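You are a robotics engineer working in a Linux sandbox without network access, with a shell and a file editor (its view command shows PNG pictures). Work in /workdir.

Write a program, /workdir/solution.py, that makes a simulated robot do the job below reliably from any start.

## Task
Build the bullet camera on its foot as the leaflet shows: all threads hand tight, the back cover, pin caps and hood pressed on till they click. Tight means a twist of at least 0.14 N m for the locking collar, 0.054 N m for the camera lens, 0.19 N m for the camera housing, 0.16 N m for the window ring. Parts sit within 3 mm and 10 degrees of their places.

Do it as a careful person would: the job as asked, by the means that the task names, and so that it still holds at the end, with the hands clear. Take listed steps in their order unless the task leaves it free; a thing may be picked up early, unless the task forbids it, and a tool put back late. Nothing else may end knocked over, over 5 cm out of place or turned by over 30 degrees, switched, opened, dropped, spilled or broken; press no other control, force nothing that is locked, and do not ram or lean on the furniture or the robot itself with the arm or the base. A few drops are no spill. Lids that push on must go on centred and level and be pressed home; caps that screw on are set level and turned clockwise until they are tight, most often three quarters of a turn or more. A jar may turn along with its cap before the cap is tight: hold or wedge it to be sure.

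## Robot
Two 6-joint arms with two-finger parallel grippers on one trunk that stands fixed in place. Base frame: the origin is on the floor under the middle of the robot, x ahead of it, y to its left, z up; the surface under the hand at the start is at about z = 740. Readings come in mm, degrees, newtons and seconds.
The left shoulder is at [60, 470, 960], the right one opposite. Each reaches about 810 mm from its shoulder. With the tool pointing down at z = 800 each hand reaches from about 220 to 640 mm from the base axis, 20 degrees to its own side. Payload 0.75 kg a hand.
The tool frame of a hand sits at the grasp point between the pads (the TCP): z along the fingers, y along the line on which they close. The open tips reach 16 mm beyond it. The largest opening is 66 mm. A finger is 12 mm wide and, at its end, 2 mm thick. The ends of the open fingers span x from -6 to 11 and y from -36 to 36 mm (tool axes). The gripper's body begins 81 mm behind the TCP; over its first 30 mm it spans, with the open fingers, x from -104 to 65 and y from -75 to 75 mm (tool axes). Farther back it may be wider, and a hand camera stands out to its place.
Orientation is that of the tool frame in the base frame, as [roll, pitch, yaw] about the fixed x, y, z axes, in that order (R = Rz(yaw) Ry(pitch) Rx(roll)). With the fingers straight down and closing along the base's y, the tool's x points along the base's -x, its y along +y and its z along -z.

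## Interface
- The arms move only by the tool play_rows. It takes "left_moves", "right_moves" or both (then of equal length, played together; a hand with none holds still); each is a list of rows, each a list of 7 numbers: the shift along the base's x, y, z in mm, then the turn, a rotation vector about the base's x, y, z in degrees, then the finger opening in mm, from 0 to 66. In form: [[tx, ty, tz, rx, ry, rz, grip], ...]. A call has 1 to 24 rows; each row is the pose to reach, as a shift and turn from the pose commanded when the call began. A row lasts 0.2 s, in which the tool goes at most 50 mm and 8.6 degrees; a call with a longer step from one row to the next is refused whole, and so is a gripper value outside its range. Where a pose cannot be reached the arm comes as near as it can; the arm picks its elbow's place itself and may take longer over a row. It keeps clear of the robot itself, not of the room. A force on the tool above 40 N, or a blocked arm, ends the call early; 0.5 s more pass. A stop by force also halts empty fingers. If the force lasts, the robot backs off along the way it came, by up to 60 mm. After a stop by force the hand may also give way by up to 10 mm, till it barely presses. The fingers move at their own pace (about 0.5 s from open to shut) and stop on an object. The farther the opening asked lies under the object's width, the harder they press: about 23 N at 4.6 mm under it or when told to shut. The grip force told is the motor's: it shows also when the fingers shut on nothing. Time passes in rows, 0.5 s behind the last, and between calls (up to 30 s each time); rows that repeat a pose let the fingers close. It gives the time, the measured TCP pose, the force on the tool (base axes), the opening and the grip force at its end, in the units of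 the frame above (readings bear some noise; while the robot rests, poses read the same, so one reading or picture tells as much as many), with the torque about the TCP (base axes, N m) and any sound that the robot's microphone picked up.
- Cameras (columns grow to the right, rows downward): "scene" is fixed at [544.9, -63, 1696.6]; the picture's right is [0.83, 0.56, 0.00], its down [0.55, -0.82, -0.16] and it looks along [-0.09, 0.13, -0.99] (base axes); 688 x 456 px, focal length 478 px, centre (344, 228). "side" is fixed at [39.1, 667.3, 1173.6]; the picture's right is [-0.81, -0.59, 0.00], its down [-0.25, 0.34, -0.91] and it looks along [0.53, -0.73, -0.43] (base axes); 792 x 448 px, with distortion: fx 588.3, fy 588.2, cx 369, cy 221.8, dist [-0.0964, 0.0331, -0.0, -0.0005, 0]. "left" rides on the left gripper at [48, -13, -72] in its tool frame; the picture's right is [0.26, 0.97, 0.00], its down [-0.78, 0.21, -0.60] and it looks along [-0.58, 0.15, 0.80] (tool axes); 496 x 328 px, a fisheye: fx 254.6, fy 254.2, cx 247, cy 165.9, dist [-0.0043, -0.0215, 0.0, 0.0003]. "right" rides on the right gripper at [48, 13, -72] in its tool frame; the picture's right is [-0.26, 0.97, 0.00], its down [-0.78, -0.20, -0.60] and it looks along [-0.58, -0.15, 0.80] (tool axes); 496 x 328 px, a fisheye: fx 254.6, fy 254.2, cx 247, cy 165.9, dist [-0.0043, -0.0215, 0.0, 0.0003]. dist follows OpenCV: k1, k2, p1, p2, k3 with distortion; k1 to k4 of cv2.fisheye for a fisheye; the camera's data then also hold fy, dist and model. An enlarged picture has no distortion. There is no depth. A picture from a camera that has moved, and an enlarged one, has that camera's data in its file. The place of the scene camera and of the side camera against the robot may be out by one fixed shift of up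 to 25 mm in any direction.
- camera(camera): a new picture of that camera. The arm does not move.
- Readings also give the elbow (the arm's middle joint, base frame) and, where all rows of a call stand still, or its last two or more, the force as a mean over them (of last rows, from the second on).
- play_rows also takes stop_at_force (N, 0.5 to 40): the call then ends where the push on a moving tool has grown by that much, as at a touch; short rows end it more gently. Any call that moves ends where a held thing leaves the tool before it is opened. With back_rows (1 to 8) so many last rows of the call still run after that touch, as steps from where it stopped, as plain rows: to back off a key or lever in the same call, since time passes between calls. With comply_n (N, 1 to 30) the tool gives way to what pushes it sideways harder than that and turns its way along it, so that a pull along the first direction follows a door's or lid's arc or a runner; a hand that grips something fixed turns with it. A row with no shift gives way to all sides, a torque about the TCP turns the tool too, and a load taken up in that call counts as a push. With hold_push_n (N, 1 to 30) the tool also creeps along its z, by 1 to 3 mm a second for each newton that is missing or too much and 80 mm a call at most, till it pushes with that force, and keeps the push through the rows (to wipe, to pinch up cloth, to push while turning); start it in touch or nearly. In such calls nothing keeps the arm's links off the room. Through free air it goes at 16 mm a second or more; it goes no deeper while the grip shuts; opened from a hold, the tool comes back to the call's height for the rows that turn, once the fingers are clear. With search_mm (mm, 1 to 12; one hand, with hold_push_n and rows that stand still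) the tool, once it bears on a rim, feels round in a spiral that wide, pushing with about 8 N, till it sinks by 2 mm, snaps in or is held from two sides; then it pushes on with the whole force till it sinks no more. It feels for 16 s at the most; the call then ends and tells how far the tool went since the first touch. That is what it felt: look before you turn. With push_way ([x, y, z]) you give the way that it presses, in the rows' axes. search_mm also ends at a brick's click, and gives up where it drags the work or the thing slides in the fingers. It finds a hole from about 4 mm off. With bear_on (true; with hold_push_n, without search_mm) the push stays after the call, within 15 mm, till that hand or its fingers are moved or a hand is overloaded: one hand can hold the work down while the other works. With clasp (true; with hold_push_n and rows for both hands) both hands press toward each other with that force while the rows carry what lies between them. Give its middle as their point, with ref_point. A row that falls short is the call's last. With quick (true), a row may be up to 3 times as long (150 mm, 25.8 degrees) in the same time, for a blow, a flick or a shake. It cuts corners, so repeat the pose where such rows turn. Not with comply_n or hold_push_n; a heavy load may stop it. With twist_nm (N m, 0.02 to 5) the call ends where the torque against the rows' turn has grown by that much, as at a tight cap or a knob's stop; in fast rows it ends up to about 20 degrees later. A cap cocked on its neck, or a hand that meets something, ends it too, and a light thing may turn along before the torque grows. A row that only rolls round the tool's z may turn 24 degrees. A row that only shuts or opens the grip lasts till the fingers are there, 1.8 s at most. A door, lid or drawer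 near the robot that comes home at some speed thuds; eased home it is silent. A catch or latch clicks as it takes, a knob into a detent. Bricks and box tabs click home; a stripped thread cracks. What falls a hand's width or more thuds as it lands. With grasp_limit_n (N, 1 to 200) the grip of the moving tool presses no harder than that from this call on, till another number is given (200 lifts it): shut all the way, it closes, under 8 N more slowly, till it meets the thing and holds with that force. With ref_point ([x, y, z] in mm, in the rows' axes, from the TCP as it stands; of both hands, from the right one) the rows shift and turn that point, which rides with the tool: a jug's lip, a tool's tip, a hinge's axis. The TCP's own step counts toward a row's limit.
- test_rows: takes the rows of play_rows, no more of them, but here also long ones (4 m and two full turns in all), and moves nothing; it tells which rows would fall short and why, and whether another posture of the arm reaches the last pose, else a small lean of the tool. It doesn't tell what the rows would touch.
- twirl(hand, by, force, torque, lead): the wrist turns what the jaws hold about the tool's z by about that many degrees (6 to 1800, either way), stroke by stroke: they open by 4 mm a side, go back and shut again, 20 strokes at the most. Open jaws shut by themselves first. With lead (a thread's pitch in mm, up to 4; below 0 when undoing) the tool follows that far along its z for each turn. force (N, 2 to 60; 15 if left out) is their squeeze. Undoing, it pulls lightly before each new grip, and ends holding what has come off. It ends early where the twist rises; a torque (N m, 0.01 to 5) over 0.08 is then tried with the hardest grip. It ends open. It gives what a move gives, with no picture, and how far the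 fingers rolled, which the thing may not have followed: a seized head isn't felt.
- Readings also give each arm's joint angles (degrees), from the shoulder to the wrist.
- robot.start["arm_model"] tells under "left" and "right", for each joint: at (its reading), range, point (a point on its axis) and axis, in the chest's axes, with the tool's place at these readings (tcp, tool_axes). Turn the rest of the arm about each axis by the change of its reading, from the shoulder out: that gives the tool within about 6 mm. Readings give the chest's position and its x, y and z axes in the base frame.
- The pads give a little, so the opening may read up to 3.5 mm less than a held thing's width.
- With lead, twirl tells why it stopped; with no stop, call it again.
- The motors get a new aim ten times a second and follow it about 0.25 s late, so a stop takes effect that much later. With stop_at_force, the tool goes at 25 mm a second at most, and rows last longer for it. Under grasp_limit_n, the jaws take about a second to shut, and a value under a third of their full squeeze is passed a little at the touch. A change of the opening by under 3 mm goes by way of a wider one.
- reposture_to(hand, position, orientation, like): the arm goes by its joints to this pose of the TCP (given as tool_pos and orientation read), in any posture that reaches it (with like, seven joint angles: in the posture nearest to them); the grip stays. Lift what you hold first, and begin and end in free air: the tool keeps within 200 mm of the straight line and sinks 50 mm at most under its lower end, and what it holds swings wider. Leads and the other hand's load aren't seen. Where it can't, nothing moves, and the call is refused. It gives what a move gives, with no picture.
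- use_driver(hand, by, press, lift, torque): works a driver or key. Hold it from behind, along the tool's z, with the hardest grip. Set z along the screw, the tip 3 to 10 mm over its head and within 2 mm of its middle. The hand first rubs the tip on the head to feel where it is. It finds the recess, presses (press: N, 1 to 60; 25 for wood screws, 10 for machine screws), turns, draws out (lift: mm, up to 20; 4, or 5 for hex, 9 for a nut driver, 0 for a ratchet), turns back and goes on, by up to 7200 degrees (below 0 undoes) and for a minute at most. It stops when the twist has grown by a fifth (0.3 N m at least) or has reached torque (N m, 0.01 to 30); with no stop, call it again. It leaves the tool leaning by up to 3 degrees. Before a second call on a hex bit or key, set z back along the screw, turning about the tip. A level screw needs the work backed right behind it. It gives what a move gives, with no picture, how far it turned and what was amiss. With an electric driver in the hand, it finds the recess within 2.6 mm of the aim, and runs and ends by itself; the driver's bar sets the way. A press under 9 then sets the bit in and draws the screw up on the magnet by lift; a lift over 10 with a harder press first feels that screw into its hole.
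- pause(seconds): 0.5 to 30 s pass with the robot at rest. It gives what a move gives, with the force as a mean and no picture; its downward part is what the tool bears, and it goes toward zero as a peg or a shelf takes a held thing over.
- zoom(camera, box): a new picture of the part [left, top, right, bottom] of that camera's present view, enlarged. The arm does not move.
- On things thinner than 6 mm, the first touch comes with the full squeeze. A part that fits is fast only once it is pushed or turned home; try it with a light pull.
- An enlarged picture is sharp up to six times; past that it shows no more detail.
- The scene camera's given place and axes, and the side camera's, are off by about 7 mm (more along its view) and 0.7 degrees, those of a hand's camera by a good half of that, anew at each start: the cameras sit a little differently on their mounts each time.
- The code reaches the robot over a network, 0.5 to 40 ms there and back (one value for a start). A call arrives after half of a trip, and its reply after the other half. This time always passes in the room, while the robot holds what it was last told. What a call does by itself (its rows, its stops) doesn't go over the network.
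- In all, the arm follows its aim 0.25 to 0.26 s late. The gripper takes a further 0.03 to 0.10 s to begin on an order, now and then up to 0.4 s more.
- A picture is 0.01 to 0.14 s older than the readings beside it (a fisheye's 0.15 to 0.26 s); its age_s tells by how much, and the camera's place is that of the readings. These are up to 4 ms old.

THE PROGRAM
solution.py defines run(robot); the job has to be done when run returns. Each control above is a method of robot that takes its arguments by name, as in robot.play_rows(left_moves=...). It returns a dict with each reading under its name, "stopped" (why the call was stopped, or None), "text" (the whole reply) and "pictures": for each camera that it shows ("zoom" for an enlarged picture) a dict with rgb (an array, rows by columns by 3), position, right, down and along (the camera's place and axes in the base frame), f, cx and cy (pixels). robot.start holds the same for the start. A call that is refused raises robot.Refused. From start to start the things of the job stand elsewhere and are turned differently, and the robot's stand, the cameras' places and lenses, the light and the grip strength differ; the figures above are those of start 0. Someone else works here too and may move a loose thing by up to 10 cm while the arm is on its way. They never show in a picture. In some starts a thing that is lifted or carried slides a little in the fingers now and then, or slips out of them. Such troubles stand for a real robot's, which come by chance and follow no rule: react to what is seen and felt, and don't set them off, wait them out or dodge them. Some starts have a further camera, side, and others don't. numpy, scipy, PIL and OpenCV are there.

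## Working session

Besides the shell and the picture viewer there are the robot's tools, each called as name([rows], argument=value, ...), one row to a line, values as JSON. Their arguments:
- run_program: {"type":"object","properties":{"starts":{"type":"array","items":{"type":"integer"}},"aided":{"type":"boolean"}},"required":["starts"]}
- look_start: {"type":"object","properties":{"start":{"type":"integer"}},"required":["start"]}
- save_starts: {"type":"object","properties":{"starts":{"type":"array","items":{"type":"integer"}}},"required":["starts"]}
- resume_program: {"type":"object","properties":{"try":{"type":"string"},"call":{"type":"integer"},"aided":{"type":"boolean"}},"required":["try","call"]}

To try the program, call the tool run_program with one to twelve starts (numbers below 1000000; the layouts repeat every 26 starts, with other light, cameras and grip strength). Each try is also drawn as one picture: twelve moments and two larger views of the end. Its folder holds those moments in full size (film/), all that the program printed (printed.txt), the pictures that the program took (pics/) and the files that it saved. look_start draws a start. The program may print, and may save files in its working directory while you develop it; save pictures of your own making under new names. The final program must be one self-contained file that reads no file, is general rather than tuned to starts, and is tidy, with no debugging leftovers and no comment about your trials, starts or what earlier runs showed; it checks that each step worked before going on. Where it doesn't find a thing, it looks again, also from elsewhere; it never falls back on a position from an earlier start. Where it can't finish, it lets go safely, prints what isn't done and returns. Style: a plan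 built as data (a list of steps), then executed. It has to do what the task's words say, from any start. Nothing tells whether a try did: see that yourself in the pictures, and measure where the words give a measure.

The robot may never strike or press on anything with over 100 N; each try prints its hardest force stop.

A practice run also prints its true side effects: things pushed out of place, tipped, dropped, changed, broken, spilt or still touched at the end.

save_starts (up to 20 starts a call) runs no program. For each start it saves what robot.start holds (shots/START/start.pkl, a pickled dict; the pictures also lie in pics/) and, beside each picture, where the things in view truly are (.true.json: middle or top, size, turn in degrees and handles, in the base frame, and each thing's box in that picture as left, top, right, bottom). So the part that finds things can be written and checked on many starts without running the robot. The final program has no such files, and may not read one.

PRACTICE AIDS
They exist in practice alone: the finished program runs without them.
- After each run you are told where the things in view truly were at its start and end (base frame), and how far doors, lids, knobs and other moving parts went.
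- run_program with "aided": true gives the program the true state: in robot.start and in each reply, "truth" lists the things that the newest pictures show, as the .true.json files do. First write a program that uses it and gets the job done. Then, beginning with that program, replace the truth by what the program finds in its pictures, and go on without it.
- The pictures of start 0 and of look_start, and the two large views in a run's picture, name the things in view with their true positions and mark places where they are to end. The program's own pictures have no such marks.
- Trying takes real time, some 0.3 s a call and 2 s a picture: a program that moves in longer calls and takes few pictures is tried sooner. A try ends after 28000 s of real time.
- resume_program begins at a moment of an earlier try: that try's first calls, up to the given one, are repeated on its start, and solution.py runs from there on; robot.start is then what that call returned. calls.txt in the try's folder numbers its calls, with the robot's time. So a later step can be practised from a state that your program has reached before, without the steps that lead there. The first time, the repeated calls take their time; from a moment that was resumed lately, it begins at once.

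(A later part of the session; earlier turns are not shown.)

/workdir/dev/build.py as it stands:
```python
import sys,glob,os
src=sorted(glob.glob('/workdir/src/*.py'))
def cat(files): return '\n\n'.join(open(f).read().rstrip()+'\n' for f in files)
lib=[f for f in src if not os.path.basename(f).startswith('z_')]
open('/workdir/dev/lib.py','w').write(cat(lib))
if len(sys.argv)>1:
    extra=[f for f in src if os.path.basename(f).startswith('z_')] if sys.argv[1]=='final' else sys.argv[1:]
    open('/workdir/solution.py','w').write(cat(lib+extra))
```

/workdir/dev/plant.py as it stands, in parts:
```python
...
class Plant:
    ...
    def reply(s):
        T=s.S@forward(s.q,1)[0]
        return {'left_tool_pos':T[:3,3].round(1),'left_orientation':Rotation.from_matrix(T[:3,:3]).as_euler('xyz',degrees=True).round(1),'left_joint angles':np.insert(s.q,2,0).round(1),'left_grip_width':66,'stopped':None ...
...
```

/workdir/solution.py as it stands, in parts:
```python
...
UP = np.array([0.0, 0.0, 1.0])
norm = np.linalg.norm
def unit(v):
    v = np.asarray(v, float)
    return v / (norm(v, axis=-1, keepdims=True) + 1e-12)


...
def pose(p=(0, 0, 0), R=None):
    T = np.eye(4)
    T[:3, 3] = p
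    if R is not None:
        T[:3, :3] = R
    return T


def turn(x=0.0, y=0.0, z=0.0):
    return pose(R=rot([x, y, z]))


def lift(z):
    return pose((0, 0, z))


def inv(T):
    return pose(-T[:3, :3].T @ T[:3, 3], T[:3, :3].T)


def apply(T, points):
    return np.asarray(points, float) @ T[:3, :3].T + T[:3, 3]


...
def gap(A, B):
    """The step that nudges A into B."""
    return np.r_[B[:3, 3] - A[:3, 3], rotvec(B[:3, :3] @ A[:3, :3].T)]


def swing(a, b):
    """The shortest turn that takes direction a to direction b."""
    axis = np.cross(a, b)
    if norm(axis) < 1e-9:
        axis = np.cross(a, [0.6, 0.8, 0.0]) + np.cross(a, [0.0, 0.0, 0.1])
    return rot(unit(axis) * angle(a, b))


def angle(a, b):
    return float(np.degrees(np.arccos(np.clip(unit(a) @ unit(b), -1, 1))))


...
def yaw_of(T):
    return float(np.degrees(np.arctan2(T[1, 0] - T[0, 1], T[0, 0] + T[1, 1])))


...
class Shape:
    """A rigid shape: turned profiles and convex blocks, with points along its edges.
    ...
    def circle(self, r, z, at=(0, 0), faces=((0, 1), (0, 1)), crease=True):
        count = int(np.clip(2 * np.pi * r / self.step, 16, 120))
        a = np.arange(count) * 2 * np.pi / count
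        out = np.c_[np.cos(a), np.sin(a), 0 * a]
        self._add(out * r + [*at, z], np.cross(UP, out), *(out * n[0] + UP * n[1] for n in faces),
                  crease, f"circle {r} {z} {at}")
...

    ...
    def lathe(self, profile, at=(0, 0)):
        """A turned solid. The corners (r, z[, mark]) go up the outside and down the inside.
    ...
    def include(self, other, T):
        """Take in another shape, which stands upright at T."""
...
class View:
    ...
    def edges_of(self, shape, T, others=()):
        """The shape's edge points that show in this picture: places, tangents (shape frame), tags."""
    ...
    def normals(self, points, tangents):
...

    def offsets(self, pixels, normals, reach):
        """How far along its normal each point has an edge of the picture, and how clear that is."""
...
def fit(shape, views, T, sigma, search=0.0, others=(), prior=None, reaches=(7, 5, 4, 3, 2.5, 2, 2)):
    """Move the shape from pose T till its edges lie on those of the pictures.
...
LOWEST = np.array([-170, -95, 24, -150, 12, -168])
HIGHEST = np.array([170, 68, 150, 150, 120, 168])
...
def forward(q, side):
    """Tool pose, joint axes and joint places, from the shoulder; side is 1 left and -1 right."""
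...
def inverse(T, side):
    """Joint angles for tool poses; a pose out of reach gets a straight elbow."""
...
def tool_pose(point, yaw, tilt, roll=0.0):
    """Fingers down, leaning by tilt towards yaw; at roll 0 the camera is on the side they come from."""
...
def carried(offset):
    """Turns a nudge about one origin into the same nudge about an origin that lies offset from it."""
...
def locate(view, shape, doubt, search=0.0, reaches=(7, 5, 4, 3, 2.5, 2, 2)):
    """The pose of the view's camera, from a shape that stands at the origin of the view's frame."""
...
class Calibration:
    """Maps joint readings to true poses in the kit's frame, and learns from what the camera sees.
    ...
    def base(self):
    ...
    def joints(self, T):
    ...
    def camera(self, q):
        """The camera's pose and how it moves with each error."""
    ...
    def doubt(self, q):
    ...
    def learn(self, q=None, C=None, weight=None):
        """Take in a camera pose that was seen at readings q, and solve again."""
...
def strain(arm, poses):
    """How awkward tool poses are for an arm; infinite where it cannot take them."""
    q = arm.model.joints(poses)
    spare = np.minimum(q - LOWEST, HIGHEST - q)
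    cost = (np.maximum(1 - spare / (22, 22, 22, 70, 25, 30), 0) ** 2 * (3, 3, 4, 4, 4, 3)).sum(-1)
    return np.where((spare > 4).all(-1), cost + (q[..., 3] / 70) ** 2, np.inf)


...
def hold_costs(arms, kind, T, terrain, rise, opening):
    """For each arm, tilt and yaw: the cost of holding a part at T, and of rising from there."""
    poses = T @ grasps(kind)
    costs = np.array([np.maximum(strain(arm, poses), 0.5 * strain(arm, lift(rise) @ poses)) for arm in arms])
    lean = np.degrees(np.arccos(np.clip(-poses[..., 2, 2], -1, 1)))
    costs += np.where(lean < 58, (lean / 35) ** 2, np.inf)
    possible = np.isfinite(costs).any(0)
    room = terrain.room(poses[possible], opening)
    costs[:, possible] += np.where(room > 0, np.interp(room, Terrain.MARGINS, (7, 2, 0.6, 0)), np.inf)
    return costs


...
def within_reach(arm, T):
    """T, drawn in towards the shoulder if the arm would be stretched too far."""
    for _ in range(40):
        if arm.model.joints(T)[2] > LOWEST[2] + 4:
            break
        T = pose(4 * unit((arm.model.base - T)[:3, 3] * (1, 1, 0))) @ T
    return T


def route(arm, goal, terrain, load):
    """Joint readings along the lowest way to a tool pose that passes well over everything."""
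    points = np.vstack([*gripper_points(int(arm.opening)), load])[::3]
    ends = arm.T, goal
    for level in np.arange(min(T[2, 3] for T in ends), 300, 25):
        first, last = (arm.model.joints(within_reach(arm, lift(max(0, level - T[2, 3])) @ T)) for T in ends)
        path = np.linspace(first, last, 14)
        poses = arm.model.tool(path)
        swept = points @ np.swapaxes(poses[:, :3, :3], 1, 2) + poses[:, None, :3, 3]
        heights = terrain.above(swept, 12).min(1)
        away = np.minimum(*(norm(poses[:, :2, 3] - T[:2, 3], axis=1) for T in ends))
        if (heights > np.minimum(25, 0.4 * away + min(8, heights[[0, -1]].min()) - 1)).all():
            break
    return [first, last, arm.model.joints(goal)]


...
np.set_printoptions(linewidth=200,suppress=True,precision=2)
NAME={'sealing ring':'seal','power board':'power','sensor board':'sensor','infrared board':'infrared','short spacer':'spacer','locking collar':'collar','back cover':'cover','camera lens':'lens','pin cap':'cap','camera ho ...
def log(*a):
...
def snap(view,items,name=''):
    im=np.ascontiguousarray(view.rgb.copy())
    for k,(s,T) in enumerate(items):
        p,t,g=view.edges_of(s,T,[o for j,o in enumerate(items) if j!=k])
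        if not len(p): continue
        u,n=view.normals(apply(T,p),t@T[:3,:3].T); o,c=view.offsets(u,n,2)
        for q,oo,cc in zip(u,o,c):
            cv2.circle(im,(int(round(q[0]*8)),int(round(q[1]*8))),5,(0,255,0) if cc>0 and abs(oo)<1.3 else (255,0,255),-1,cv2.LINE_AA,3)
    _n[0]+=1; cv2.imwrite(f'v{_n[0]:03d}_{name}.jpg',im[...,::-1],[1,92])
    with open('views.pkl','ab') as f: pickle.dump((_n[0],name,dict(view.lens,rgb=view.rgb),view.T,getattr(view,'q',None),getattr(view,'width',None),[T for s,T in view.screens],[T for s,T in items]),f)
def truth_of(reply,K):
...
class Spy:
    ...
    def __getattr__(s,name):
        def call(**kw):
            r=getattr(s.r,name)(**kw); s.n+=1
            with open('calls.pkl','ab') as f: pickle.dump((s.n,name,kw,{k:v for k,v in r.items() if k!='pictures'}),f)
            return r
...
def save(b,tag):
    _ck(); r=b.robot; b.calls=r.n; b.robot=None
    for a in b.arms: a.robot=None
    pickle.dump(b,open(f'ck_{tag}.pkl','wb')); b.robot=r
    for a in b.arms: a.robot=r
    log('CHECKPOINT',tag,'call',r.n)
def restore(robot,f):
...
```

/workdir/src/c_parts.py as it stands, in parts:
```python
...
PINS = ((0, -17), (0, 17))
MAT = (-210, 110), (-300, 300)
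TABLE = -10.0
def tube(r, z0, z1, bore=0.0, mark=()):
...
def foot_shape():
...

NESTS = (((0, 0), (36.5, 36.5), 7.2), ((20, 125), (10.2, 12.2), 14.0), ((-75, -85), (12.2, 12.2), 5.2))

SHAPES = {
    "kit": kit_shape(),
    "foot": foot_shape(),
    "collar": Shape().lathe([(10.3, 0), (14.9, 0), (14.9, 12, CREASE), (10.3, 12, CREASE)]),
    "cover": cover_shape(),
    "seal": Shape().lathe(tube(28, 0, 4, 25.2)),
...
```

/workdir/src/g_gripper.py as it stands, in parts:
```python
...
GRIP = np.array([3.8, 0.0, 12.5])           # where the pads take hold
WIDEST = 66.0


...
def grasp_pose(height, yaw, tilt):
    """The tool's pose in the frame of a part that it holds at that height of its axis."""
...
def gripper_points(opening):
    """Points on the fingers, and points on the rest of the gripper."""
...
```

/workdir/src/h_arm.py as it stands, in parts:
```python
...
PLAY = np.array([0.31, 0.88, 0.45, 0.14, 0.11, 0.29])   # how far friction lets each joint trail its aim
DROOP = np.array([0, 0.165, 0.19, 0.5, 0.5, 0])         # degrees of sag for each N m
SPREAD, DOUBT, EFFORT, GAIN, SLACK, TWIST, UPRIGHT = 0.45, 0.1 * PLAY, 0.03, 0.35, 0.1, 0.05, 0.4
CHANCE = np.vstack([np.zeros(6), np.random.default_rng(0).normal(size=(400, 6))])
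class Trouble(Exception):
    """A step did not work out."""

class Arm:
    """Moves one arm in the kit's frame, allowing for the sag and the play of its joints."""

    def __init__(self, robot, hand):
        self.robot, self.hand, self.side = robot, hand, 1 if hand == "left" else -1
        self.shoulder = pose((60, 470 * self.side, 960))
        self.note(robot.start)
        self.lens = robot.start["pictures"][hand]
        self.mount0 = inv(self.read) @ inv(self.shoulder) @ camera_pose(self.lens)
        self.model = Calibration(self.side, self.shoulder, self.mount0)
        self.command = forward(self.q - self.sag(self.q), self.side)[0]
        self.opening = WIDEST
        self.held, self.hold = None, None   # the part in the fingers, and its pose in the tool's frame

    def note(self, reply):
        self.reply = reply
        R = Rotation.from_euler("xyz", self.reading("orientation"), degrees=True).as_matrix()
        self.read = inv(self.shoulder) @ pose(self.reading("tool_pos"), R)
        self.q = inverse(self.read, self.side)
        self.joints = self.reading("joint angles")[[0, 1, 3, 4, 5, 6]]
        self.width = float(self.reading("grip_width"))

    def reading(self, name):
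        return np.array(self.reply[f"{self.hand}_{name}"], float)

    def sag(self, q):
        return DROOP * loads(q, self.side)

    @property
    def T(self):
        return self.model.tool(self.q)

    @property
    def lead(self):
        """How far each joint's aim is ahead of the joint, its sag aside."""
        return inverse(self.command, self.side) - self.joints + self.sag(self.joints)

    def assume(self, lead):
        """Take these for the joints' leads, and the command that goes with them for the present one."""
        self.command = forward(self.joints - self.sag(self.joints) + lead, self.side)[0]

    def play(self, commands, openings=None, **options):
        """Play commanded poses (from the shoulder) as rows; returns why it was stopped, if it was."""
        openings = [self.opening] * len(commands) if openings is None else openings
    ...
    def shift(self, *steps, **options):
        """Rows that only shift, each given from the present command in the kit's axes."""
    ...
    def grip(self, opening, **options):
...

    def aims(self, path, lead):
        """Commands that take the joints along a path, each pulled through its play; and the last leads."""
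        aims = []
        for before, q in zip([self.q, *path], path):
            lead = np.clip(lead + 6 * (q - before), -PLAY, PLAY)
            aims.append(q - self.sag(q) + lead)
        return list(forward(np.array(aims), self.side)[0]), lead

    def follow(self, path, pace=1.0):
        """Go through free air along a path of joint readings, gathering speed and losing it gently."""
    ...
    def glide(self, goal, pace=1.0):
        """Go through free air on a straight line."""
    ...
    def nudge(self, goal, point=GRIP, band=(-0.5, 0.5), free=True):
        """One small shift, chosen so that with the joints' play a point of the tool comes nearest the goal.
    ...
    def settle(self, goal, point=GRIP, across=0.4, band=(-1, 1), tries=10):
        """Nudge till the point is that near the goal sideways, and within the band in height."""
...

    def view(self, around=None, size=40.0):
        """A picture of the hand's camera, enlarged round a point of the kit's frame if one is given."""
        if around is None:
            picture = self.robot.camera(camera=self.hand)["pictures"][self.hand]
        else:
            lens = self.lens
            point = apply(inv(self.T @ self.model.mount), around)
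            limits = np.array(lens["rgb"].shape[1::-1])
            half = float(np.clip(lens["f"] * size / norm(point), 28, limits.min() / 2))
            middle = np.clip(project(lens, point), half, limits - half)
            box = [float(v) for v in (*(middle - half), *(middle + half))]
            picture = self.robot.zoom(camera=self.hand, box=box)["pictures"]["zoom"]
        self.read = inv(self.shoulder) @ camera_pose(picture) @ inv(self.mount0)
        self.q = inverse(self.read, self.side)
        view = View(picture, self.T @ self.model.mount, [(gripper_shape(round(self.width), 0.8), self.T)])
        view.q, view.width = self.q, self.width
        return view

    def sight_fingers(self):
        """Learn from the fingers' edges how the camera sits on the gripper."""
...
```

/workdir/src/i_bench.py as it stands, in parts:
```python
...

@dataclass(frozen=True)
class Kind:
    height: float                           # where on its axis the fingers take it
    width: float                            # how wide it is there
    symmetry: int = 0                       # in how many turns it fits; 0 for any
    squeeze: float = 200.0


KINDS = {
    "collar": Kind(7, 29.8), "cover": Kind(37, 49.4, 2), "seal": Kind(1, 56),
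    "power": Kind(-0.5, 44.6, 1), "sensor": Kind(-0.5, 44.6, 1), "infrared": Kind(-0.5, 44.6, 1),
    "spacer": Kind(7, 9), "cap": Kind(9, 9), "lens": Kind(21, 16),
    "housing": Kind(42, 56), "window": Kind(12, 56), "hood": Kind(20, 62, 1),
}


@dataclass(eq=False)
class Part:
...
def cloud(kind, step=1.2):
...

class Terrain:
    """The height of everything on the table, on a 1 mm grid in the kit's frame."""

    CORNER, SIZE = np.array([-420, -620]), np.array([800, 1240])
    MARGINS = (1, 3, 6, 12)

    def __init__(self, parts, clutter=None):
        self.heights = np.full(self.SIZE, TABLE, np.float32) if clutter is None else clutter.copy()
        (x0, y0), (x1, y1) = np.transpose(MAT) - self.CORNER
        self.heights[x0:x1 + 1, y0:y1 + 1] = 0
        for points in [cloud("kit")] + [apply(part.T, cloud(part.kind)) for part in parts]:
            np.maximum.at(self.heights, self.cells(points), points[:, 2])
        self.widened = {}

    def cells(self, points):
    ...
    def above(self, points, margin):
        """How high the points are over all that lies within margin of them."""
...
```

View /workdir/runs/026_start15/film.png

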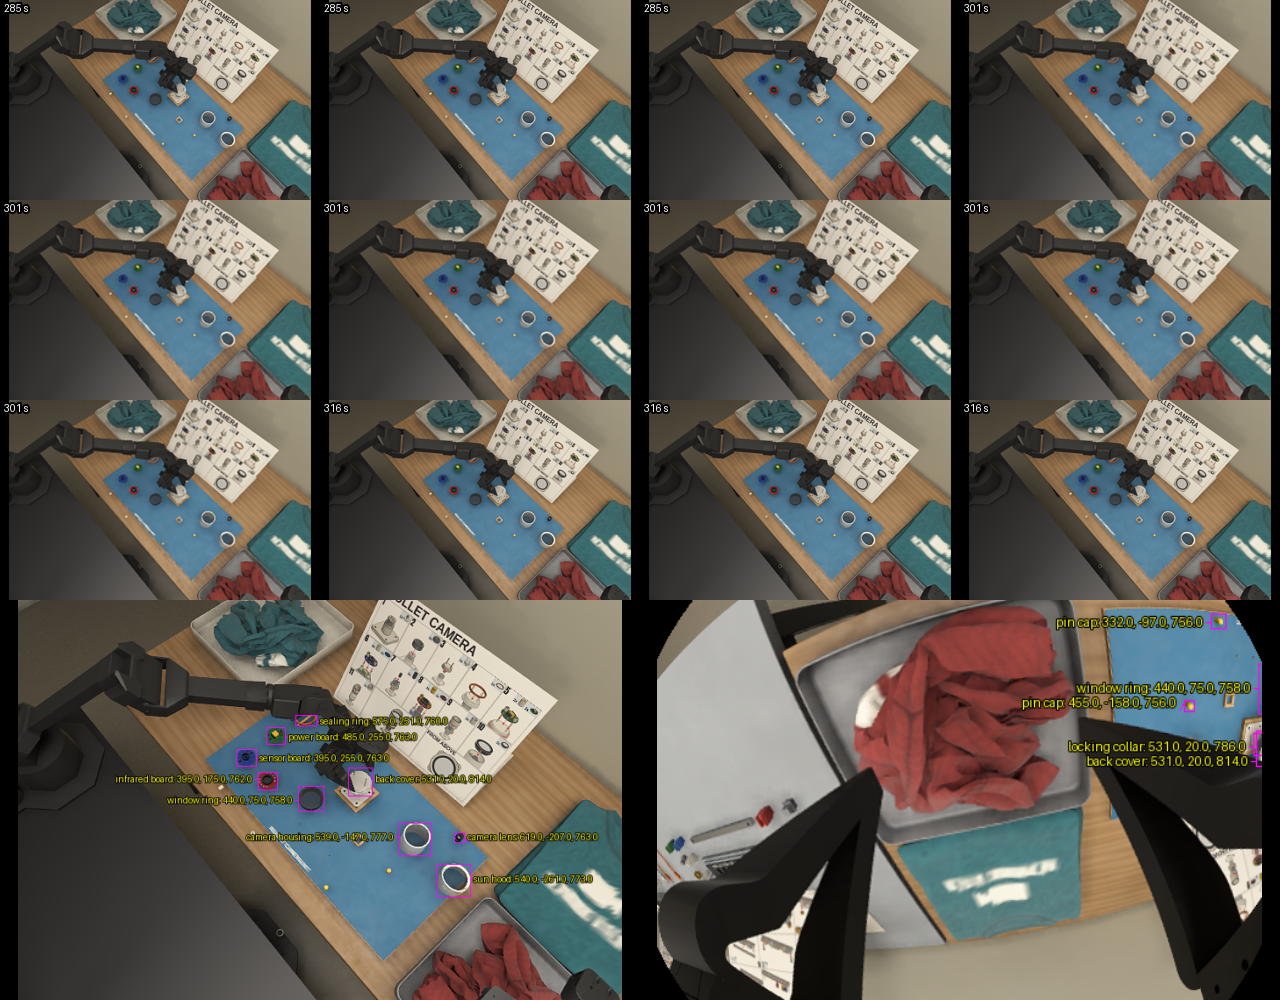

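```bash
cd /workdir; python - <<'E'
s=open('src/i_bench.py').read()
old=s[s.index("@dataclass(frozen=True)\nclass Kind"):s.index("@dataclass(eq=False)")]
new='''@dataclass(frozen=True)
class Kind:
    height: float                           # where on its axis the fingers take it
    width: float                            # how wide it is there
    symmetry: int = 0                       # in how many turns it fits; 0 for any


KINDS = {
    "collar": Kind(7, 29.8), "cover": Kind(36.5, 49.4, 2), "seal": Kind(1, 56),
    "power": Kind(-0.5, 44.6, 1), "sensor": Kind(-0.5, 44.6, 1), "infrared": Kind(-0.5, 44.6, 1),
    "spacer": Kind(6, 9), "cap": Kind(8, 9), "lens": Kind(21.5, 16),
    "housing": Kind(42, 56), "window": Kind(12.5, 56), "hood": Kind(19, 62, 1),
}


'''
s=s.replace(old,new)
s=s.replace('''    @property
    def middle(self):
        return apply(self.T, cloud(self.kind).mean(0))
''','''    @property
    def points(self):
        return apply(self.T, cloud(self.kind))

    @property
    def middle(self):
        return apply(self.T, UP * length(self.kind) / 2)
''')
s=s.replace('''class Terrain:''','''def length(kind):
    return cloud(kind)[:, 2].max()


def ground(point, margin=0):
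    """The height of the mat or the table at a point."""
    return 0.0 if all(low - margin < v < high + margin for v, (low, high) in zip(point, MAT)) else TABLE


class Terrain:''')
s=s.replace('''for points in [cloud("kit")] + [apply(part.T, cloud(part.kind)) for part in parts]:''','''for points in [cloud("kit"), cloud("stands")] + [part.points for part in parts]:''')
open('src/i_bench.py','w').write(s)

s=open('src/c_parts.py').read()
s=s.replace('''NESTS = (''','''def stands_shape():
    s = Shape()
    for kind in ("power", "sensor", "infrared"):
        s.lathe(tube(20, 0, 8), STANDS[kind][:2])
    return s


STANDS = {"seal": (45, 231, 8), "power": (-45, 235, 8), "sensor": (-135, 235, 8), "infrared": (-135, 155, 8)}
NESTS = (''').replace('''    "foot": foot_shape(),''','''    "stands": stands_shape(),
    "foot": foot_shape(),''')
open('src/c_parts.py','w').write(s)

s=open('src/h_arm.py').read()
s=s.replace('''    def view(self''','''    def bearing(self, q, force, point=GRIP):
        """The command under which the arm stays at q and pushes down with that force."""
        T, axes, places = forward(q, self.side)
        torque = (axes * np.cross(apply(T, point) - places, -0.001 * force * UP)).sum(1)
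        return forward(q - self.sag(q) + GIVE * torque + PLAY * np.tanh(torque / (0.02 * GRIND)), self.side)[0]

    def view(self''')
s=s.replace('''SPREAD, DOUBT''','''GIVE = np.array([0.165, 0.165, 0.19, 0.5, 0.5, 1.0])
GRIND = np.array([7, 24, 9, 2, 2, 1.3])
SPREAD, DOUBT''',1)
open('src/h_arm.py','w').write(s)
E
cat > src/j_planning.py <<'E'
# ---------------------------------------------------------------- choosing grasps

TILTS, YAWS = np.arange(-55, 126, 5), np.arange(0, 360, 10)
TURNS = np.array([[grasp_pose(0, yaw, tilt) for yaw in YAWS] for tilt in TILTS])
TIPS = np.array([(-1.1, 0, 15), (8.7, 0, 15)])


def strain(arm, poses):
    """How awkward tool poses are for an arm; infinite where it cannot take them."""
    q = arm.model.joints(poses)
    spare = np.minimum(q - LOWEST, HIGHEST - q)
    cost = (np.maximum(1 - spare / (22, 22, 32, 70, 25, 30), 0) ** 2 * (3, 3, 5, 4, 4, 3)).sum(-1)
    return np.where((spare > 4).all(-1), cost + (q[..., 3] / 70) ** 2, np.inf)


def opening_for(kind, spare=13):
    return int(min(WIDEST, round(KINDS[kind].width + spare)))


def grasps(kind, T):
    """Tool poses, by tilt and yaw, that hold a part at T with the fingertips clear of the ground."""
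    poses = T @ lift(KINDS[kind].height) @ TURNS
    lowest = (TIPS @ poses[..., 2, :3, None])[..., 0].min(-1) + poses[..., 2, 3]
    poses[..., 2, 3] += np.clip(ground(apply(T, UP * KINDS[kind].height), -4) + 1.4 - lowest, 0, 4.5)
    return poses


def hold_costs(arms, kind, T, terrain, rise, opening):
    """For each arm, tilt and yaw: the cost of holding a part at T, and of rising from there."""
    poses = grasps(kind, T)
    costs = np.array([np.maximum(strain(arm, poses), 0.5 * strain(arm, lift(rise) @ poses)) for arm in arms])
    lean = np.degrees(np.arccos(np.clip(-poses[..., 2, 2], -1, 1)))
    costs += np.where(lean < 58, (lean / 38) ** 2, np.inf)
    possible = np.isfinite(costs).any(0)
    room = terrain.room(poses[possible], opening)
    costs[:, possible] += np.where(room > 0, np.interp(room, Terrain.MARGINS, (6, 2, 0.6, 0)), np.inf)
    return costs


def cheapest_leg(start, end, symmetry):
    """The best way to carry between two cost tables: its cost, the grasp, and its yaw at the end."""
    period = len(YAWS) // symmetry if symmetry else 1
    ends = end.reshape(*end.shape[:2], -1, period)
    total = start + np.tile(ends.min(2), len(YAWS) // period)
    arm, tilt, yaw = np.unravel_index(total.argmin(), total.shape)
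    return total[arm, tilt, yaw], (arm, tilt, yaw), ends[arm, tilt, :, yaw % period].argmin() * period + yaw % period


def within_reach(arm, T):
    """T, drawn in towards the shoulder if the arm would be stretched too far."""
    for _ in range(40):
        if arm.model.joints(T)[2] > LOWEST[2] + 4:
            break
        T = pose(4 * unit((arm.model.base - T)[:3, 3] * (1, 1, 0))) @ T
    return T


def route(arm, goal, terrain, load):
    """Joint readings along the lowest way to a tool pose that passes well over everything."""
    points = np.vstack([*gripper_points(int(arm.opening)), load])[::3]
    ends = arm.T, goal
    for level in np.arange(min(T[2, 3] for T in ends), 300, 20):
        rises = [max(least, level - T[2, 3]) for least, T in zip((0, 12), ends)]
        ups = [[arm.model.joints(within_reach(arm, lift(z) @ T)) for z in np.linspace(0, rise, int(rise / 15) + 2)]
               for rise, T in zip(rises, ends)]
        poses = arm.model.tool(np.linspace(ups[0][-1], ups[1][-1], 16))
        swept = points @ np.swapaxes(poses[:, :3, :3], 1, 2) + poses[:, None, :3, 3]
        away = max(norm(swept[0, :, :2] - swept[-1, :, :2], axis=1))
        if away < 8 or terrain.above(swept, 12).min() > 14:
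            break
    return ups[0][1:] + ups[1][::-1]
E
cat > src/k_handling.py <<'E'
# ---------------------------------------------------------------- handling parts

def spread(sigmas, T, about):
    """Covariance of a nudge of T, from spreads along and about the axes of another pose."""
    A = carried(T[:3, 3] - about[:3, 3]) @ np.kron(np.eye(2), about[:3, :3])
    return A @ np.diag(np.square(sigmas)) @ A.T


@dataclass
class Leg:
    """One carry: the arm, its tool's pose at the start, and the pose in which the part is to end."""
    cost: float
    arm: Arm
    tool: np.ndarray
    goal: np.ndarray


class Bench:
    """The two arms and what is known of the things before them."""

    def __init__(self, robot):
        self.robot = robot
        self.arms = [Arm(robot, hand) for hand in ("left", "right")]
        self.parts = []
        self.clutter = None

    def resting(self, *without):
        return [p for p in self.parts if p not in without and all(p is not arm.held for arm in self.arms)]

    def terrain(self, *without):
        return Terrain(self.resting(*without), self.clutter)

    def screens(self, *parts, reach=110):
        """What may hide those parts."""
        for arm in self.arms:
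            if arm.held:
                arm.held.T = arm.T @ arm.hold
        return [(p.shape, p.T) for p in self.parts if p not in parts and norm(p.middle - parts[-1].middle) < reach]

    # ---- moving

    def travel(self, arm, goal):
        load = apply(arm.hold, cloud(arm.held.kind, 4)) if arm.held else np.zeros((0, 3))
        if arm.follow(route(arm, goal, self.terrain(), load)):
            raise Trouble("the arm was stopped on its way")

    def park(self, arm):
        if np.abs(arm.q - arm.park).max() > 5:
            self.travel(arm, arm.model.tool(arm.park))

    def make_way(self, arm):
        for other in self.arms:
            if other is not arm:
                self.park(other)

    # ---- measuring

    def look_at(self, arm, point, size):
        arm.shift(np.zeros(3))
        return arm.view(point, size)

    def measure(self, part, views, sigma, search):
        return fit(part.shape, views, part.T, sigma, search, self.screens(part))

    def measure_held(self, arm, view):
        """Find from the picture how the part sits in the fingers; returns how far it was from the last belief."""
        part, symmetry = arm.held, KINDS[arm.held.kind].symmetry
        others, pads = self.screens(part), arm.T @ pose(GRIP)
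        found = fit(part.shape, [view], part.T, spread((0.7, 0.2, 0.7, 0.8, 3, 0.8), part.T, pads), 1.5, others)
        for slide, pivot in ((3, 0), (0, 12), (0, -12), (6, 0), (3, 8), (3, -8)):
            if found.share < 0.7:
                T = lift(-slide) @ pads @ turn(y=pivot) @ inv(pads) @ part.T
                again = fit(part.shape, [view], T, spread((2.5, 0.3, 2.5, 1.5, 8, 1.5), T, pads), 3, others)
                found = again if again.share > found.share + 0.04 else found
        dbg("held", part.kind, found, part.T, view)
        if found.share < 0.35:
            raise Trouble(f"the {part.kind} does not sit in the fingers as it should")
        if not symmetry:
            found.T[:3, :3] = swing(part.T[:3, 2], found.T[:3, 2]) @ part.T[:3, :3]
        change = gap(part.T, found.T)
        part.T, arm.hold = found.T, inv(arm.T) @ found.T
        return change

    # ---- choosing the way

    def free_spots(self, part, terrain):
        """Places on the mat, within reach of both arms, with the most room round them."""
        between = np.mean([arm.model.base[:2, 3] for arm in self.arms], 0)
        xs, ys = np.meshgrid(np.arange(MAT[0][0] + 40, -50, 8), between[1] + np.arange(-130, 131, 8))
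        spots = np.c_[xs.ravel(), ys.ravel(), 0 * xs.ravel()]
        room = cv2.distanceTransform((terrain.heights < 1).astype(np.uint8), cv2.DIST_L2, 5)[terrain.cells(spots)]
        room -= KINDS[part.kind].width / 2
        scores = np.minimum(room, 45) - 0.12 * np.abs(spots[:, 1] - between[1]) - 0.03 * spots[:, 0]
        chosen = []
        for i in np.argsort(-scores):
            if len(chosen) < 2 and room[i] > 10 and all(norm(spots[i] - spot) > 50 for spot in chosen):
                chosen.append(spots[i])
        return chosen

    def plan(self, part, target, finish, detour=5.0):
        """The next carry on the way to the target pose, where finish is the table of costs."""
        kind, symmetry, terrain = part.kind, KINDS[part.kind].symmetry, self.terrain(part)

        def costs_at(T):
            return hold_costs(self.arms, kind, T, terrain, length(kind) - KINDS[kind].height + 25, opening_for(kind))

        def leg(end, goal, further=0.0):
            cost, (arm, tilt, yaw), last = cheapest_leg(start, end, symmetry)
            return Leg(cost + further, self.arms[arm], grasps(kind, part.T)[tilt, yaw], goal @ turn(z=YAWS[last] - YAWS[yaw]))

        start = costs_at(part.T)
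        legs = [leg(finish, target)]
        if legs[0].cost > finish.min() + detour + 1:
            for spot in self.free_spots(part, terrain):
                table = costs_at(pose(spot))
                rests = [(pose(spot) @ turn(z=YAWS[i]), np.roll(table, -i, -1)) for i in range(len(YAWS) if symmetry else 1)]
                if kind in ("spacer", "cap", "lens") and part.T[2, 2] < 0.5:
                    for arm in self.arms:
                        T = pose(spot + UP * KINDS[kind].width / 2, swing(UP, unit((arm.model.base[:3, 3] - spot) * (1, 1, 0))))
                        rests.append((T, costs_at(T)))
                legs += [leg(table, T, detour + cheapest_leg(table, finish, symmetry)[0]) for T, table in rests]
        best = min(legs, key=lambda leg: leg.cost)
        dbg("plan", kind, legs[0].cost, best)
        if not np.isfinite(best.cost):
            raise Trouble(f"no hand can bring the {kind} to its place")
        return best, best is legs[0]

    # ---- taking and leaving

    def pick(self, part, leg):
        """Take the part as the leg says; returns False if a closer look shows it elsewhere."""
        arm, kind, grasp = leg.arm, KINDS[part.kind], inv(part.T) @ leg.tool
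        over = part.points[:, 2].max() - apply(leg.tool, GRIP)[2] + 6
        self.make_way(arm)
        arm.opening = opening_for(part.kind)
        self.travel(arm, lift(over + 10) @ leg.tool)
        view = self.look_at(arm, part.middle, 14 + 0.55 * max(kind.width, length(part.kind)))
        before = part.T
        self.refine(part, view)
        change = gap(before, part.T)
        if norm(change[:3]) > 6 or norm(change[3:]) > 8:
            return False
        tool = part.T @ grasp
        point = apply(tool, GRIP)
        if arm.opening - kind.width < 8:
            arm.glide(lift(over + 2) @ tool)
            arm.settle(point + UP * over, across=0.5, band=(-1.5, 3))
        else:
            arm.glide(lift(3) @ tool)
        dbg("settled", arm.settle(point, across=0.7, band=(-0.8, 0.9)))
        arm.close(FULL)
        dbg("closed", arm.width)
        if not kind.width - 4.5 < arm.width < kind.width + 2:
            arm.grip(opening_for(part.kind))
            arm.glide(lift(over + 10) @ arm.T)
            raise Trouble(f"the fingers missed the {part.kind}")
        arm.held, arm.hold = part, inv(arm.T) @ part.T
        arm.hold[1, 3] -= apply(arm.hold, UP * kind.height)[1]
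        arm.glide(within_reach(arm, lift(20) @ arm.T))
        return True

    def refine(self, part, view):
        free = KINDS[part.kind].symmetry > 0
        found = self.measure(part, [view], (3, 3, 0.7, 0.5, 0.5, 4 if free else 0.01), 6)
        dbg("seen", part.kind, found, part.T, view)
        part.T = found.T

    def check_hold(self, arm):
        if arm.width < KINDS[arm.held.kind].width - 5:
            part, arm.held = arm.held, None
            raise Lost(part)

    def hover(self, arm, goal, clearance):
        """Hold the part level, about clearance over the goal pose; returns the picture taken there."""
        size = 16 + 0.55 * max(KINDS[arm.held.kind].width, length(arm.held.kind))
        for _ in range(3):
            self.travel(arm, lift(clearance) @ goal @ inv(arm.hold))
            self.check_hold(arm)
            view = self.look_at(arm, goal[:3, 3] + UP * (clearance + length(arm.held.kind) / 2) * 0.6, size)
            change = self.measure_held(arm, view)
            if norm(change[3:]) < 1.5 and norm(change[:3]) < 2.5:
                break
        return view

    def let_go(self, arm, spare, rise):
        part = arm.held
        part.T = arm.T @ arm.hold
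        arm.grip(opening_for(part.kind, spare))
        arm.held = None
        arm.glide(within_reach(arm, lift(rise) @ arm.T))

    def set_down(self, arm, goal):
        part = arm.held
        self.hover(arm, goal, 10)
        arm.glide(lift(4) @ goal @ inv(arm.hold))
        point = arm.hold[:3, 3]
        arm.settle(np.r_[apply(arm.T, point)[:2], goal[2, 3]], point, across=1.5, band=(-0.2, 0.9))
        self.let_go(arm, 16, length(part.kind) - KINDS[part.kind].height + 15)
        part.T = pose((*part.T[:2, 3], goal[2, 3]), swing(part.T[:3, 2], goal[:3, 2]) @ part.T[:3, :3])
E
cat > src/l_fitting.py <<'E'
# ---------------------------------------------------------------- putting parts on

@dataclass(frozen=True)
class Step:
    """One part of the leaflet. Heights are those of the part's lowest face over the mat."""
    kind: str
    finish: str                             # "slide", "click" or "screw"
    seat: float
    entry: float                            # where it first has to be centred
    free: float                             # how far down the fingers bring it
    onto: tuple                             # the parts by which it is centred
    slack: float = 0.6                      # how well, in mm
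    at: tuple = (0, 0)
    pitch: float = 0.0
    twist: float = 0.0                      # N m at which it is tight
    squeeze: float = 0.0                    # N with which the fingers slip at about twice that twist


class Builder(Bench):
    """Puts the parts on, one by one."""

    def fitted(self, *kinds):
        return [p for p in self.parts if p.fitted and p.kind in kinds]

    def sight_stack(self, view, kinds):
        """The nudge by which those parts stand off their places in this picture."""
        parts = self.fitted(*kinds)
        shape, T = Shape(), parts[-1].T
        for part in parts:
            shape.include(part.shape, inv(T) @ part.T)
        found = fit(shape, [view], T, (1.3, 1.3, 0.7, 0.3, 0.3, 1.0), 3, self.screens(*parts))
        dbg("stack", shape, found, T, view)
        if found.share < 0.4:
            raise Trouble("the camera's body is not where it was")
        return found.T @ inv(T)

    def fetch(self, step, part):
        """Get the part into a hand that can put it on; returns the arm and the part's pose at the seat."""
        seat = pose((*step.at, step.seat))
        low = lift(step.free - step.seat) @ seat
        for _ in range(7):
            finish = hold_costs(self.arms, step.kind, low, self.terrain(part), step.entry - step.free + 20,
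                                opening_for(step.kind, 4))
            finish[:, TILTS < 15] = np.inf
            leg, direct = self.plan(part, seat, finish)
            if self.pick(part, leg):
                if direct:
                    return leg.arm, leg.goal
                self.set_down(leg.arm, leg.goal)
        raise Trouble(f"the {step.kind} could not be brought into a fit grasp")

    def centre(self, arm, entry, slack):
        """Bring the held part to just over its entry, centred within slack."""
        point, goal = arm.hold[:3, 3], entry[:3, 3]
        for i in range(12):
            miss = -arm.miss(goal, point)
            dbg("centre", miss)
            if miss[2] < 0.8:
                self.travel(arm, lift(5) @ entry @ inv(arm.hold))
            elif norm(miss[:2]) > slack * (1 + 0.06 * i) or miss[2] > 4.5:
                arm.nudge(goal, point, (2, 4))
            else:
                return

    def lower(self, arm, goal):
        """Bring the held part down to the goal; returns how far above it it came to a stop."""
        point, stalls = arm.hold[:3, 3], 0
        left = -arm.miss(goal, point)[2]
        while left > 0.7 and stalls < 3:
            aim = max(left - 2.5 - stalls, -stalls)
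            before, left = left, -arm.nudge(goal + UP * aim, point, (-1.5, 0), free=False)[2] + aim
            dbg("lower", -arm.miss(goal, point), arm.reading("force"))
            stalls = stalls + 1 if before - left < 0.35 else 0
        return left

    def insert(self, arm, step, seat):
        """Lead the held part in, down to where the fingers may leave it; returns its seat as seen."""
        for _ in range(4):
            view = self.hover(arm, lift(step.entry - step.seat) @ seat, 9)
            seen = self.sight_stack(view, step.onto) @ seat
            self.centre(arm, lift(step.entry - step.seat) @ seen, step.slack)
            left = self.lower(arm, seen[:3, 3] + UP * (step.free - step.seat))
            view = self.look_at(arm, arm.held.middle, 45)
            self.measure_held(arm, view)
            off = gap(seen, arm.held.T)
            dbg("inserted", left, off)
            if off[2] < min(step.free + 3, step.entry - 1.5) - step.seat and norm(off[:2]) < 2.5 and norm(off[3:5]) < 7:
                return seen
            arm.glide(lift(step.entry - step.seat - off[2] + 8) @ arm.T)
        raise Trouble(f"the {step.kind} does not go in")

    def click(self, arm, seat):
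        """Press the held part straight down till it is heard to catch."""
        point = arm.hold[:3, 3]
        for force in (3, 6, 9, 12, 16, 20, 24):
            q = arm.model.joints(pose(arm.miss(seat[:3, 3], point) * (1, 1, 0)) @ arm.T)
            arm.play([arm.bearing(q, force)] * 3)
            dbg("press", force, -arm.miss(seat[:3, 3], point), arm.reading("force"), arm.heard)
            if arm.heard:
                break
        arm.play([arm.bearing(arm.q, 0)] * 2)

    def stroke_plan(self, part, step):
        """The arm, the tilt and the range of yaw for the longest strokes round the part."""
        terrain, options = self.terrain(part), []
        poses = lift(step.seat + KINDS[part.kind].height + 1) @ TURNS
        for arm, (tilt, row) in itertools.product(self.arms, zip(TILTS, poses)):
            if 10 <= tilt <= 45:
                costs = np.maximum(strain(arm, row), strain(arm, lift(step.free - step.seat) @ row))
                fine = costs < 4.5
                fine[fine] = terrain.room(row[fine], opening_for(part.kind, 8)) > 0
                for first, count in itertools.product(np.flatnonzero(fine), range(4, 13)):
                    span = (first - np.arange(count + 1)) % len(YAWS)
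                    if fine[span].all():
                        worth = count - costs[span].mean() - (tilt / 25) ** 2
                        options.append((worth, arm, tilt, YAWS[first], YAWS[first] - 10 * count))
        if not options:
            raise Trouble(f"no hand can turn the {part.kind}")
        return max(options, key=lambda option: option[0])[1:]

    def screw(self, part, step):
        arm, tilt, first, last = self.stroke_plan(part, step)
        dbg("strokes", arm.hand, tilt, first, last)
        height = KINDS[part.kind].height + 0.5
        self.make_way(arm)
        arm.opening = opening_for(part.kind, 11)
        self.travel(arm, pose(part.T[:3, 3]) @ grasp_pose(height + 1, first, tilt))
        for count in range(60):
            view = self.look_at(arm, part.middle, 45)
            stack = self.sight_stack(view, step.onto)
            part.T = stack @ lift(part.T[2, 3])
            found = self.measure(part, [view], (0.3, 0.3, 1.5, 0.3, 0.3, 0.01), 2)
            dbg("screwed", part.kind, found, part.T, view)
            axis = pose(found.T[:3, 3])
            part.T = lift((inv(stack) @ found.T)[2, 3])
            arm.settle(apply(axis, UP * height), across=1.2, band=(-1, 1.5), tries=3)
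            arm.close(step.squeeze)
            path = [arm.model.joints(axis @ grasp_pose(height - 1, yaw, tilt)) for yaw in np.arange(first - 5, last - 1, -5)]
            stopped = arm.play(arm.aims(path, np.clip(arm.lead, -PLAY, PLAY))[0], twist_nm=step.twist)
            dbg("stroke", count, part.T[2, 3], stopped, arm.reading("moment"), arm.heard, part)
            arm.grip(opening_for(part.kind, 11))
            now = yaw_of(arm.T @ turn(y=180))
            back = np.linspace(first - (first - now) % 360, first, 12)
            arm.follow([arm.model.joints(axis @ grasp_pose(height, yaw, tilt)) for yaw in back[1:]])
            if stopped:
                break
        arm.glide(within_reach(arm, lift(length(part.kind) - height + 15) @ arm.T))

    def put_on(self, step, part):
        arm, seat = self.fetch(step, part)
        seen = self.insert(arm, step, seat)
        if step.finish == "click":
            self.click(arm, seen)
        self.let_go(arm, 8, 12)
        view = self.look_at(arm, seen[:3, 3] + UP * length(part.kind) / 2, 45)
        stack = self.sight_stack(view, step.onto)
        part.T = stack @ seat @ lift(step.free - step.seat if step.finish == "screw" else 0)
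        found = self.measure(part, [view], (0.5, 0.5, 2, 1, 1, 1), 4)
        dbg("put", part.kind, found, part.T, view)
        part.T = inv(stack) @ found.T
        if step.finish == "screw":
            self.screw(part, step)
        part.T, part.fitted = seat, True
E
python - <<'E'
s=open('/workdir/src/h_arm.py').read()
s=s.replace('''class Arm:''','''class Lost(Trouble):
    """A part is not where it was thought to be."""


class Arm:''')
s=s.replace('''        self.opening = WIDEST
''','''        self.park = inverse(inv(self.shoulder) @ tool_pose((330, 440 * self.side, 1020), 0, 0), self.side)
        self.opening = WIDEST
''')
s=s.replace('''        self.reply = reply
''','''        self.reply, self.heard = reply, reply.get("heard") or ""
''')
s=s.replace('''    def aims(self''','''    def close(self, squeeze):
        self.grip(0, grasp_limit_n=squeeze)

    def aims(self''')
open('/workdir/src/h_arm.py','w').write(s)
s=open('/workdir/src/g_gripper.py').read()
s=s.replace("WIDEST = 66.0\n","WIDEST, FULL = 66.0, 200.0                  # the largest opening, and no limit on the squeeze\n")
open('/workdir/src/g_gripper.py','w').write(s)
E
cat > dev/x_base.py <<'E'
def sight(arm,first=False,name=''):
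    v=arm.view(); C=v.T; doubt=arm.model.doubt(v.q); best=None
    for roll in ((0,-2.5,2.5,-5,5) if first else (0,)):
        v.T=C@turn(z=roll)
        f=locate(v,W,doubt*4,40 if first else 8,(10,8,6,5,4,3,2.5,2,2))
        if best is None or f.share>best.share: best=f
        if f.share>.75: break
    if best.share>.5: arm.model.learn(v.q,best.T,best.weight)
    log('sight',arm.hand,best.share,best.count,gap(C,best.T)); v.T=best.T; snap(v,[(W,pose())],'sight')
W=Shape().include(SHAPES['kit'],pose()).include(SHAPES['foot'],pose())
for n,at in STANDS.items(): W.include(SHAPES[n],pose(at))
def go(arm,T,**kw): return arm.follow([arm.model.joints(T)],**kw)
def heading(arm,p):
    d=np.array(p)[:2]-arm.model.base[:2,3]; return np.degrees(np.arctan2(d[1],d[0]))
def need_tilt(arm,p,dyaw=0,j3=32,rise=35):
    for t in range(0,60,2):
        if all(arm.model.joints(pose(p)@lift(z)@grasp_pose(0,heading(arm,p)+s*dyaw,t))[2]>j3 for z in (0,rise) for s in (-1,1)): return t
def calib(a):
    s=a.side
    for i,(p,yaw,tilt,g) in enumerate([((-190,s*110,190),-s*10,0,66),((-120,s*120,150),-s*55,0,40),((-130,s*20,140),-s*10,15,66),((-40,s*170,130),-s*70,15,66),((-10,s*10,130),-s*45,None,66)]):
        a.opening=g
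        if tilt is None: tilt=need_tilt(a,p); yaw=heading(a,p)
        go(a,tool_pose(p,yaw,tilt)); a.shift(np.zeros(3))
        if i<2: f=a.sight_fingers(); log('fingers',f.share,a.model.errors[18:])
        sight(a,i<2)
    log('errors',a.model.errors); a.follow([a.park])
def setup(robot):
    K=kit_origin(robot); b=Builder(robot); b.K=K; G['b']=b
    for a in b.arms: a.model=Calibration(a.side,pose(-K)@a.shoulder,a.mount0); a.follow([a.park])
    for a in b.arms: calib(a)
    tr=robot.camera(camera='scene')
    b.parts=[Part('foot',pose(),True)]
    for n,T,t in truth_of(tr,K):
        if t<5: b.parts.append(Part(n,T))
        else: log('tilted',n,T[:3,3],t)
    return b
E
cat > dev/exp.py <<'E'


# ---- dev helpers
import pickle,sys,time,traceback
np.set_printoptions(linewidth=200,suppress=True,precision=2)
G={}
NAME={'sealing ring':'seal','power board':'power','sensor board':'sensor','infrared board':'infrared','short spacer':'spacer','locking collar':'collar','back cover':'cover','camera lens':'lens','pin cap':'cap','camera housing':'housing','window ring':'window','sun hood':'hood'}
def log(*a):
    with open('log.txt','a') as f: print(*[round(float(x),2) if isinstance(x,float) else x for x in a],file=f)
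_n=[0]
def snap(view,items,name='',others=()):
    im=np.ascontiguousarray(view.rgb.copy())
    for k,(s,T) in enumerate(items):
        p,t,g=view.edges_of(s,T,[o for j,o in enumerate(items) if j!=k]+list(others))
        if not len(p): continue
        u,n=view.normals(apply(T,p),t@T[:3,:3].T); o,c=view.offsets(u,n,2)
        for q,oo,cc in zip(u,o,c):
            cv2.circle(im,(int(round(q[0]*8)),int(round(q[1]*8))),5,(0,255,0) if cc>0 and abs(oo)<1.3 else (255,0,255),-1,cv2.LINE_AA,3)
    if not hasattr(view,'num'):
        _n[0]+=1; view.num=_n[0]; view.name=name
        with open('views.pkl','ab') as f: pickle.dump((_n[0],name,dict(view.lens,rgb=cv2.imencode('.jpg',view.rgb,[1,97])[1]),view.T,getattr(view,'q',None),getattr(view,'width',None),[T for s,T in view.screens],[(p.kind,p.T,p.fitted) for p in G['b'].parts] if 'b' in G else []),f)
    cv2.imwrite(f'v{view.num:03d}_{view.name}.jpg',im[...,::-1],[1,90])
    return view.num
def truth_of(reply,K):
    out=[]
    for t in reply.get('truth',[]):
        if t['name'] in NAME:
            n=NAME[t['name']]; out.append((n,pose(np.array(t['centre'])-K-UP*t['size'][2]/2)@turn(z=t['yaw']+90),t['tilt']))
    return out
def tru(kind,near):
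    b=G['b']; L=[(norm(T[:3,3]-near),'%.0f %.0f %.1f y%.0f t%d'%(*T[:3,3],yaw_of(T),t)) for n,T,t in truth_of(b.robot.last,b.K) if n==kind]
    return 'TRUE '+min(L)[1] if L else ''
def dbg(tag,*a):
    b=G.get('b')
    if a and isinstance(a[-1],View):
        what,f,T,view=a; shape=SHAPES[what] if isinstance(what,str) else what
        view.items=getattr(view,'items',[])+[(shape,f.T)]
        n=snap(view,view.items,tag,[(p.shape,p.T) for p in b.parts if norm(p.middle-f.T[:3,3])<110 and not any(norm(p.T[:3,3]-T_[:3,3])<6 and p.shape is s_ for s_,T_ in view.items)] if not isinstance(what,str) and 0 else ())
        log(f'{tag} v{n}',what if isinstance(what,str) else '','%.2f/%d'%(f.share,f.count),gap(T,f.T),'at',f.T[:3,3].round(1),'tilt %.1f'%angle(f.T[:3,2],UP),tru(what,f.T[:3,3]) if isinstance(what,str) else '')
    elif tag=='plan':
        k,c,l=a; log('plan',k,'direct',c,'best',l.cost,l.arm.hand,'lean %.0f'%angle(l.tool[:3,2],-UP),'goal',l.goal[:3,3],'yaw %.0f'%yaw_of(l.goal),'t',b.robot.last.get('time'))
    else: log(tag,*[tru(x.kind,x.T[:3,3]) if isinstance(x,Part) else x for x in a])
def kit_origin(robot):
    return np.array([t for t in robot.start['truth'] if t['name']=='sensor board'][0]['centre'])-[395,255,763]+[530,20,750.]
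class Spy:
    def __init__(s,robot): s.r=robot; s.start=s.last=robot.start; s.Refused=robot.Refused; s.n=0
    def __getattr__(s,name):
        def call(**kw):
            r=getattr(s.r,name)(**kw); s.n+=1; s.last={**s.last,**r}
            if r.get('heard'): log('HEARD',r['heard'])
            if r.get('stopped'): log('STOPPED',r['stopped'])
            with open('calls.pkl','ab') as f: pickle.dump((s.n,name,kw,{k:v for k,v in r.items() if k not in('pictures','text')}),f)
            return r
        return call
def _ck():
    import types
    m=types.ModuleType('ck'); sys.modules['ck']=m
    for n,c in list(globals().items()):
        if isinstance(c,type) and c.__module__ in(__name__,'ck'):
            c.__module__='ck'; setattr(m,n,c)
def save(b,tag):
    _ck(); r=b.robot; b.calls=r.n; b.robot=None
    for a in b.arms: a.robot=None
    pickle.dump(b,open(f'ck_{tag}.pkl','wb')); b.robot=r
    for a in b.arms: a.robot=r
    log('CHECKPOINT',tag,'call',r.n,'t',r.last.get('time'))
def restore(robot,f):
    _ck(); b=pickle.load(open('/workdir/runs/'+f,'rb')); b.robot=robot; robot.n=getattr(b,'calls',0); G['b']=b
    for a in b.arms: a.robot=robot
    return b
def run(robot):
    try: run2(Spy(robot))
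    except Exception: log(traceback.format_exc())
E
cat > src/m_plan.py <<'E'
# ---------------------------------------------------------------- the job

BODY = ("foot", "collar", "cover")
PLAN = [
    Step("collar", "screw", seat=30, entry=42, free=36, onto=("foot",), slack=0.4, pitch=1.5, twist=0.14, squeeze=19),
    Step("cover", "click", seat=26, entry=42, free=28, onto=("foot", "collar"), slack=0.3),
    Step("seal", "slide", seat=56, entry=67, free=60.5, onto=BODY),
    Step("power", "slide", seat=67, entry=102, free=75, onto=BODY),
    Step("spacer", "slide", seat=68.6, entry=102, free=86, onto=BODY, at=PINS[0]),
    Step("spacer", "slide", seat=68.6, entry=102, free=86, onto=BODY, at=PINS[1]),
    Step("sensor", "slide", seat=79.6, entry=102, free=83, onto=BODY),
    Step("spacer", "slide", seat=81.2, entry=102, free=90, onto=BODY, at=PINS[0]),
    Step("spacer", "slide", seat=81.2, entry=102, free=90, onto=BODY, at=PINS[1]),
    Step("lens", "screw", seat=83.6, entry=89.6, free=87, onto=("sensor",), slack=0.3, pitch=1, twist=0.054, squeeze=14),
    Step("infrared", "slide", seat=92.2, entry=109.6, free=95, onto=BODY, slack=0.5),
    Step("cap", "click", seat=93.8, entry=102, free=96, onto=BODY, at=PINS[0], slack=0.5),
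    Step("cap", "click", seat=93.8, entry=102, free=96, onto=BODY, at=PINS[1], slack=0.5),
    Step("housing", "screw", seat=60, entry=106, free=64, onto=BODY, slack=0.8, pitch=1, twist=0.19, squeeze=14),
    Step("window", "screw", seat=107, entry=114, free=111, onto=("housing",), slack=0.4, pitch=1, twist=0.16, squeeze=12),
    Step("hood", "click", seat=96.7, entry=123, free=99, onto=("housing", "window"), slack=0.4),
]
E
cat > dev/x_a.py <<'E'
RESUME=None; FIRST=0; LAST=16
def run2(robot):
    b=restore(robot,RESUME) if RESUME else setup(robot)
    for i in range(FIRST,LAST):
        save(b,f's{i}'); step=PLAN[i]; log('=====',i,step.kind)
        c=[p for p in b.parts if p.kind==step.kind and not p.fitted]
        b.put_on(step,min(c,key=lambda p:norm(p.T[:2,3]-np.multiply(step.at,8)-(-100,0))))
    save(b,f's{LAST}')
E
cat > dev/mk.sh <<'E'
#!/bin/bash
# mk.sh RESUME FIRST LAST
cd /workdir; R="None"; [ "$1" != "-" ] && R="'$1'"
sed -i "1s|.*|RESUME=$R; FIRST=$2; LAST=$3|" dev/x_a.py
python dev/build.py dev/exp.py dev/x_base.py dev/x_a.py; python -m py_compile solution.py
[ "$1" != "-" ] && grep "CHECKPOINT s$2 " runs/$(dirname $1)/log.txt
E
chmod +x dev/mk.sh; dev/mk.sh - 0 16; python - <<'E'
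import json
for s in (9,25,21,7,10,2,3,5,12,13,22):
    import pickle
    T=pickle.load(open(f'/workdir/shots/{s}/start.pkl','rb')).get('truth') or json.load(open(f'/workdir/shots/{s}/pics/000_scene.true.json'))
    T=T if isinstance(T,list) else list(T.values())[0]
    print(s,len(T),[(t['name'],t['tilt']) for t in T if t.get('tilt',0)>3])
E
```

```text
Traceback (most recent call last):
  File "<stdin>", line 6, in <module>
TypeError: object of type 'float' has no len()
```

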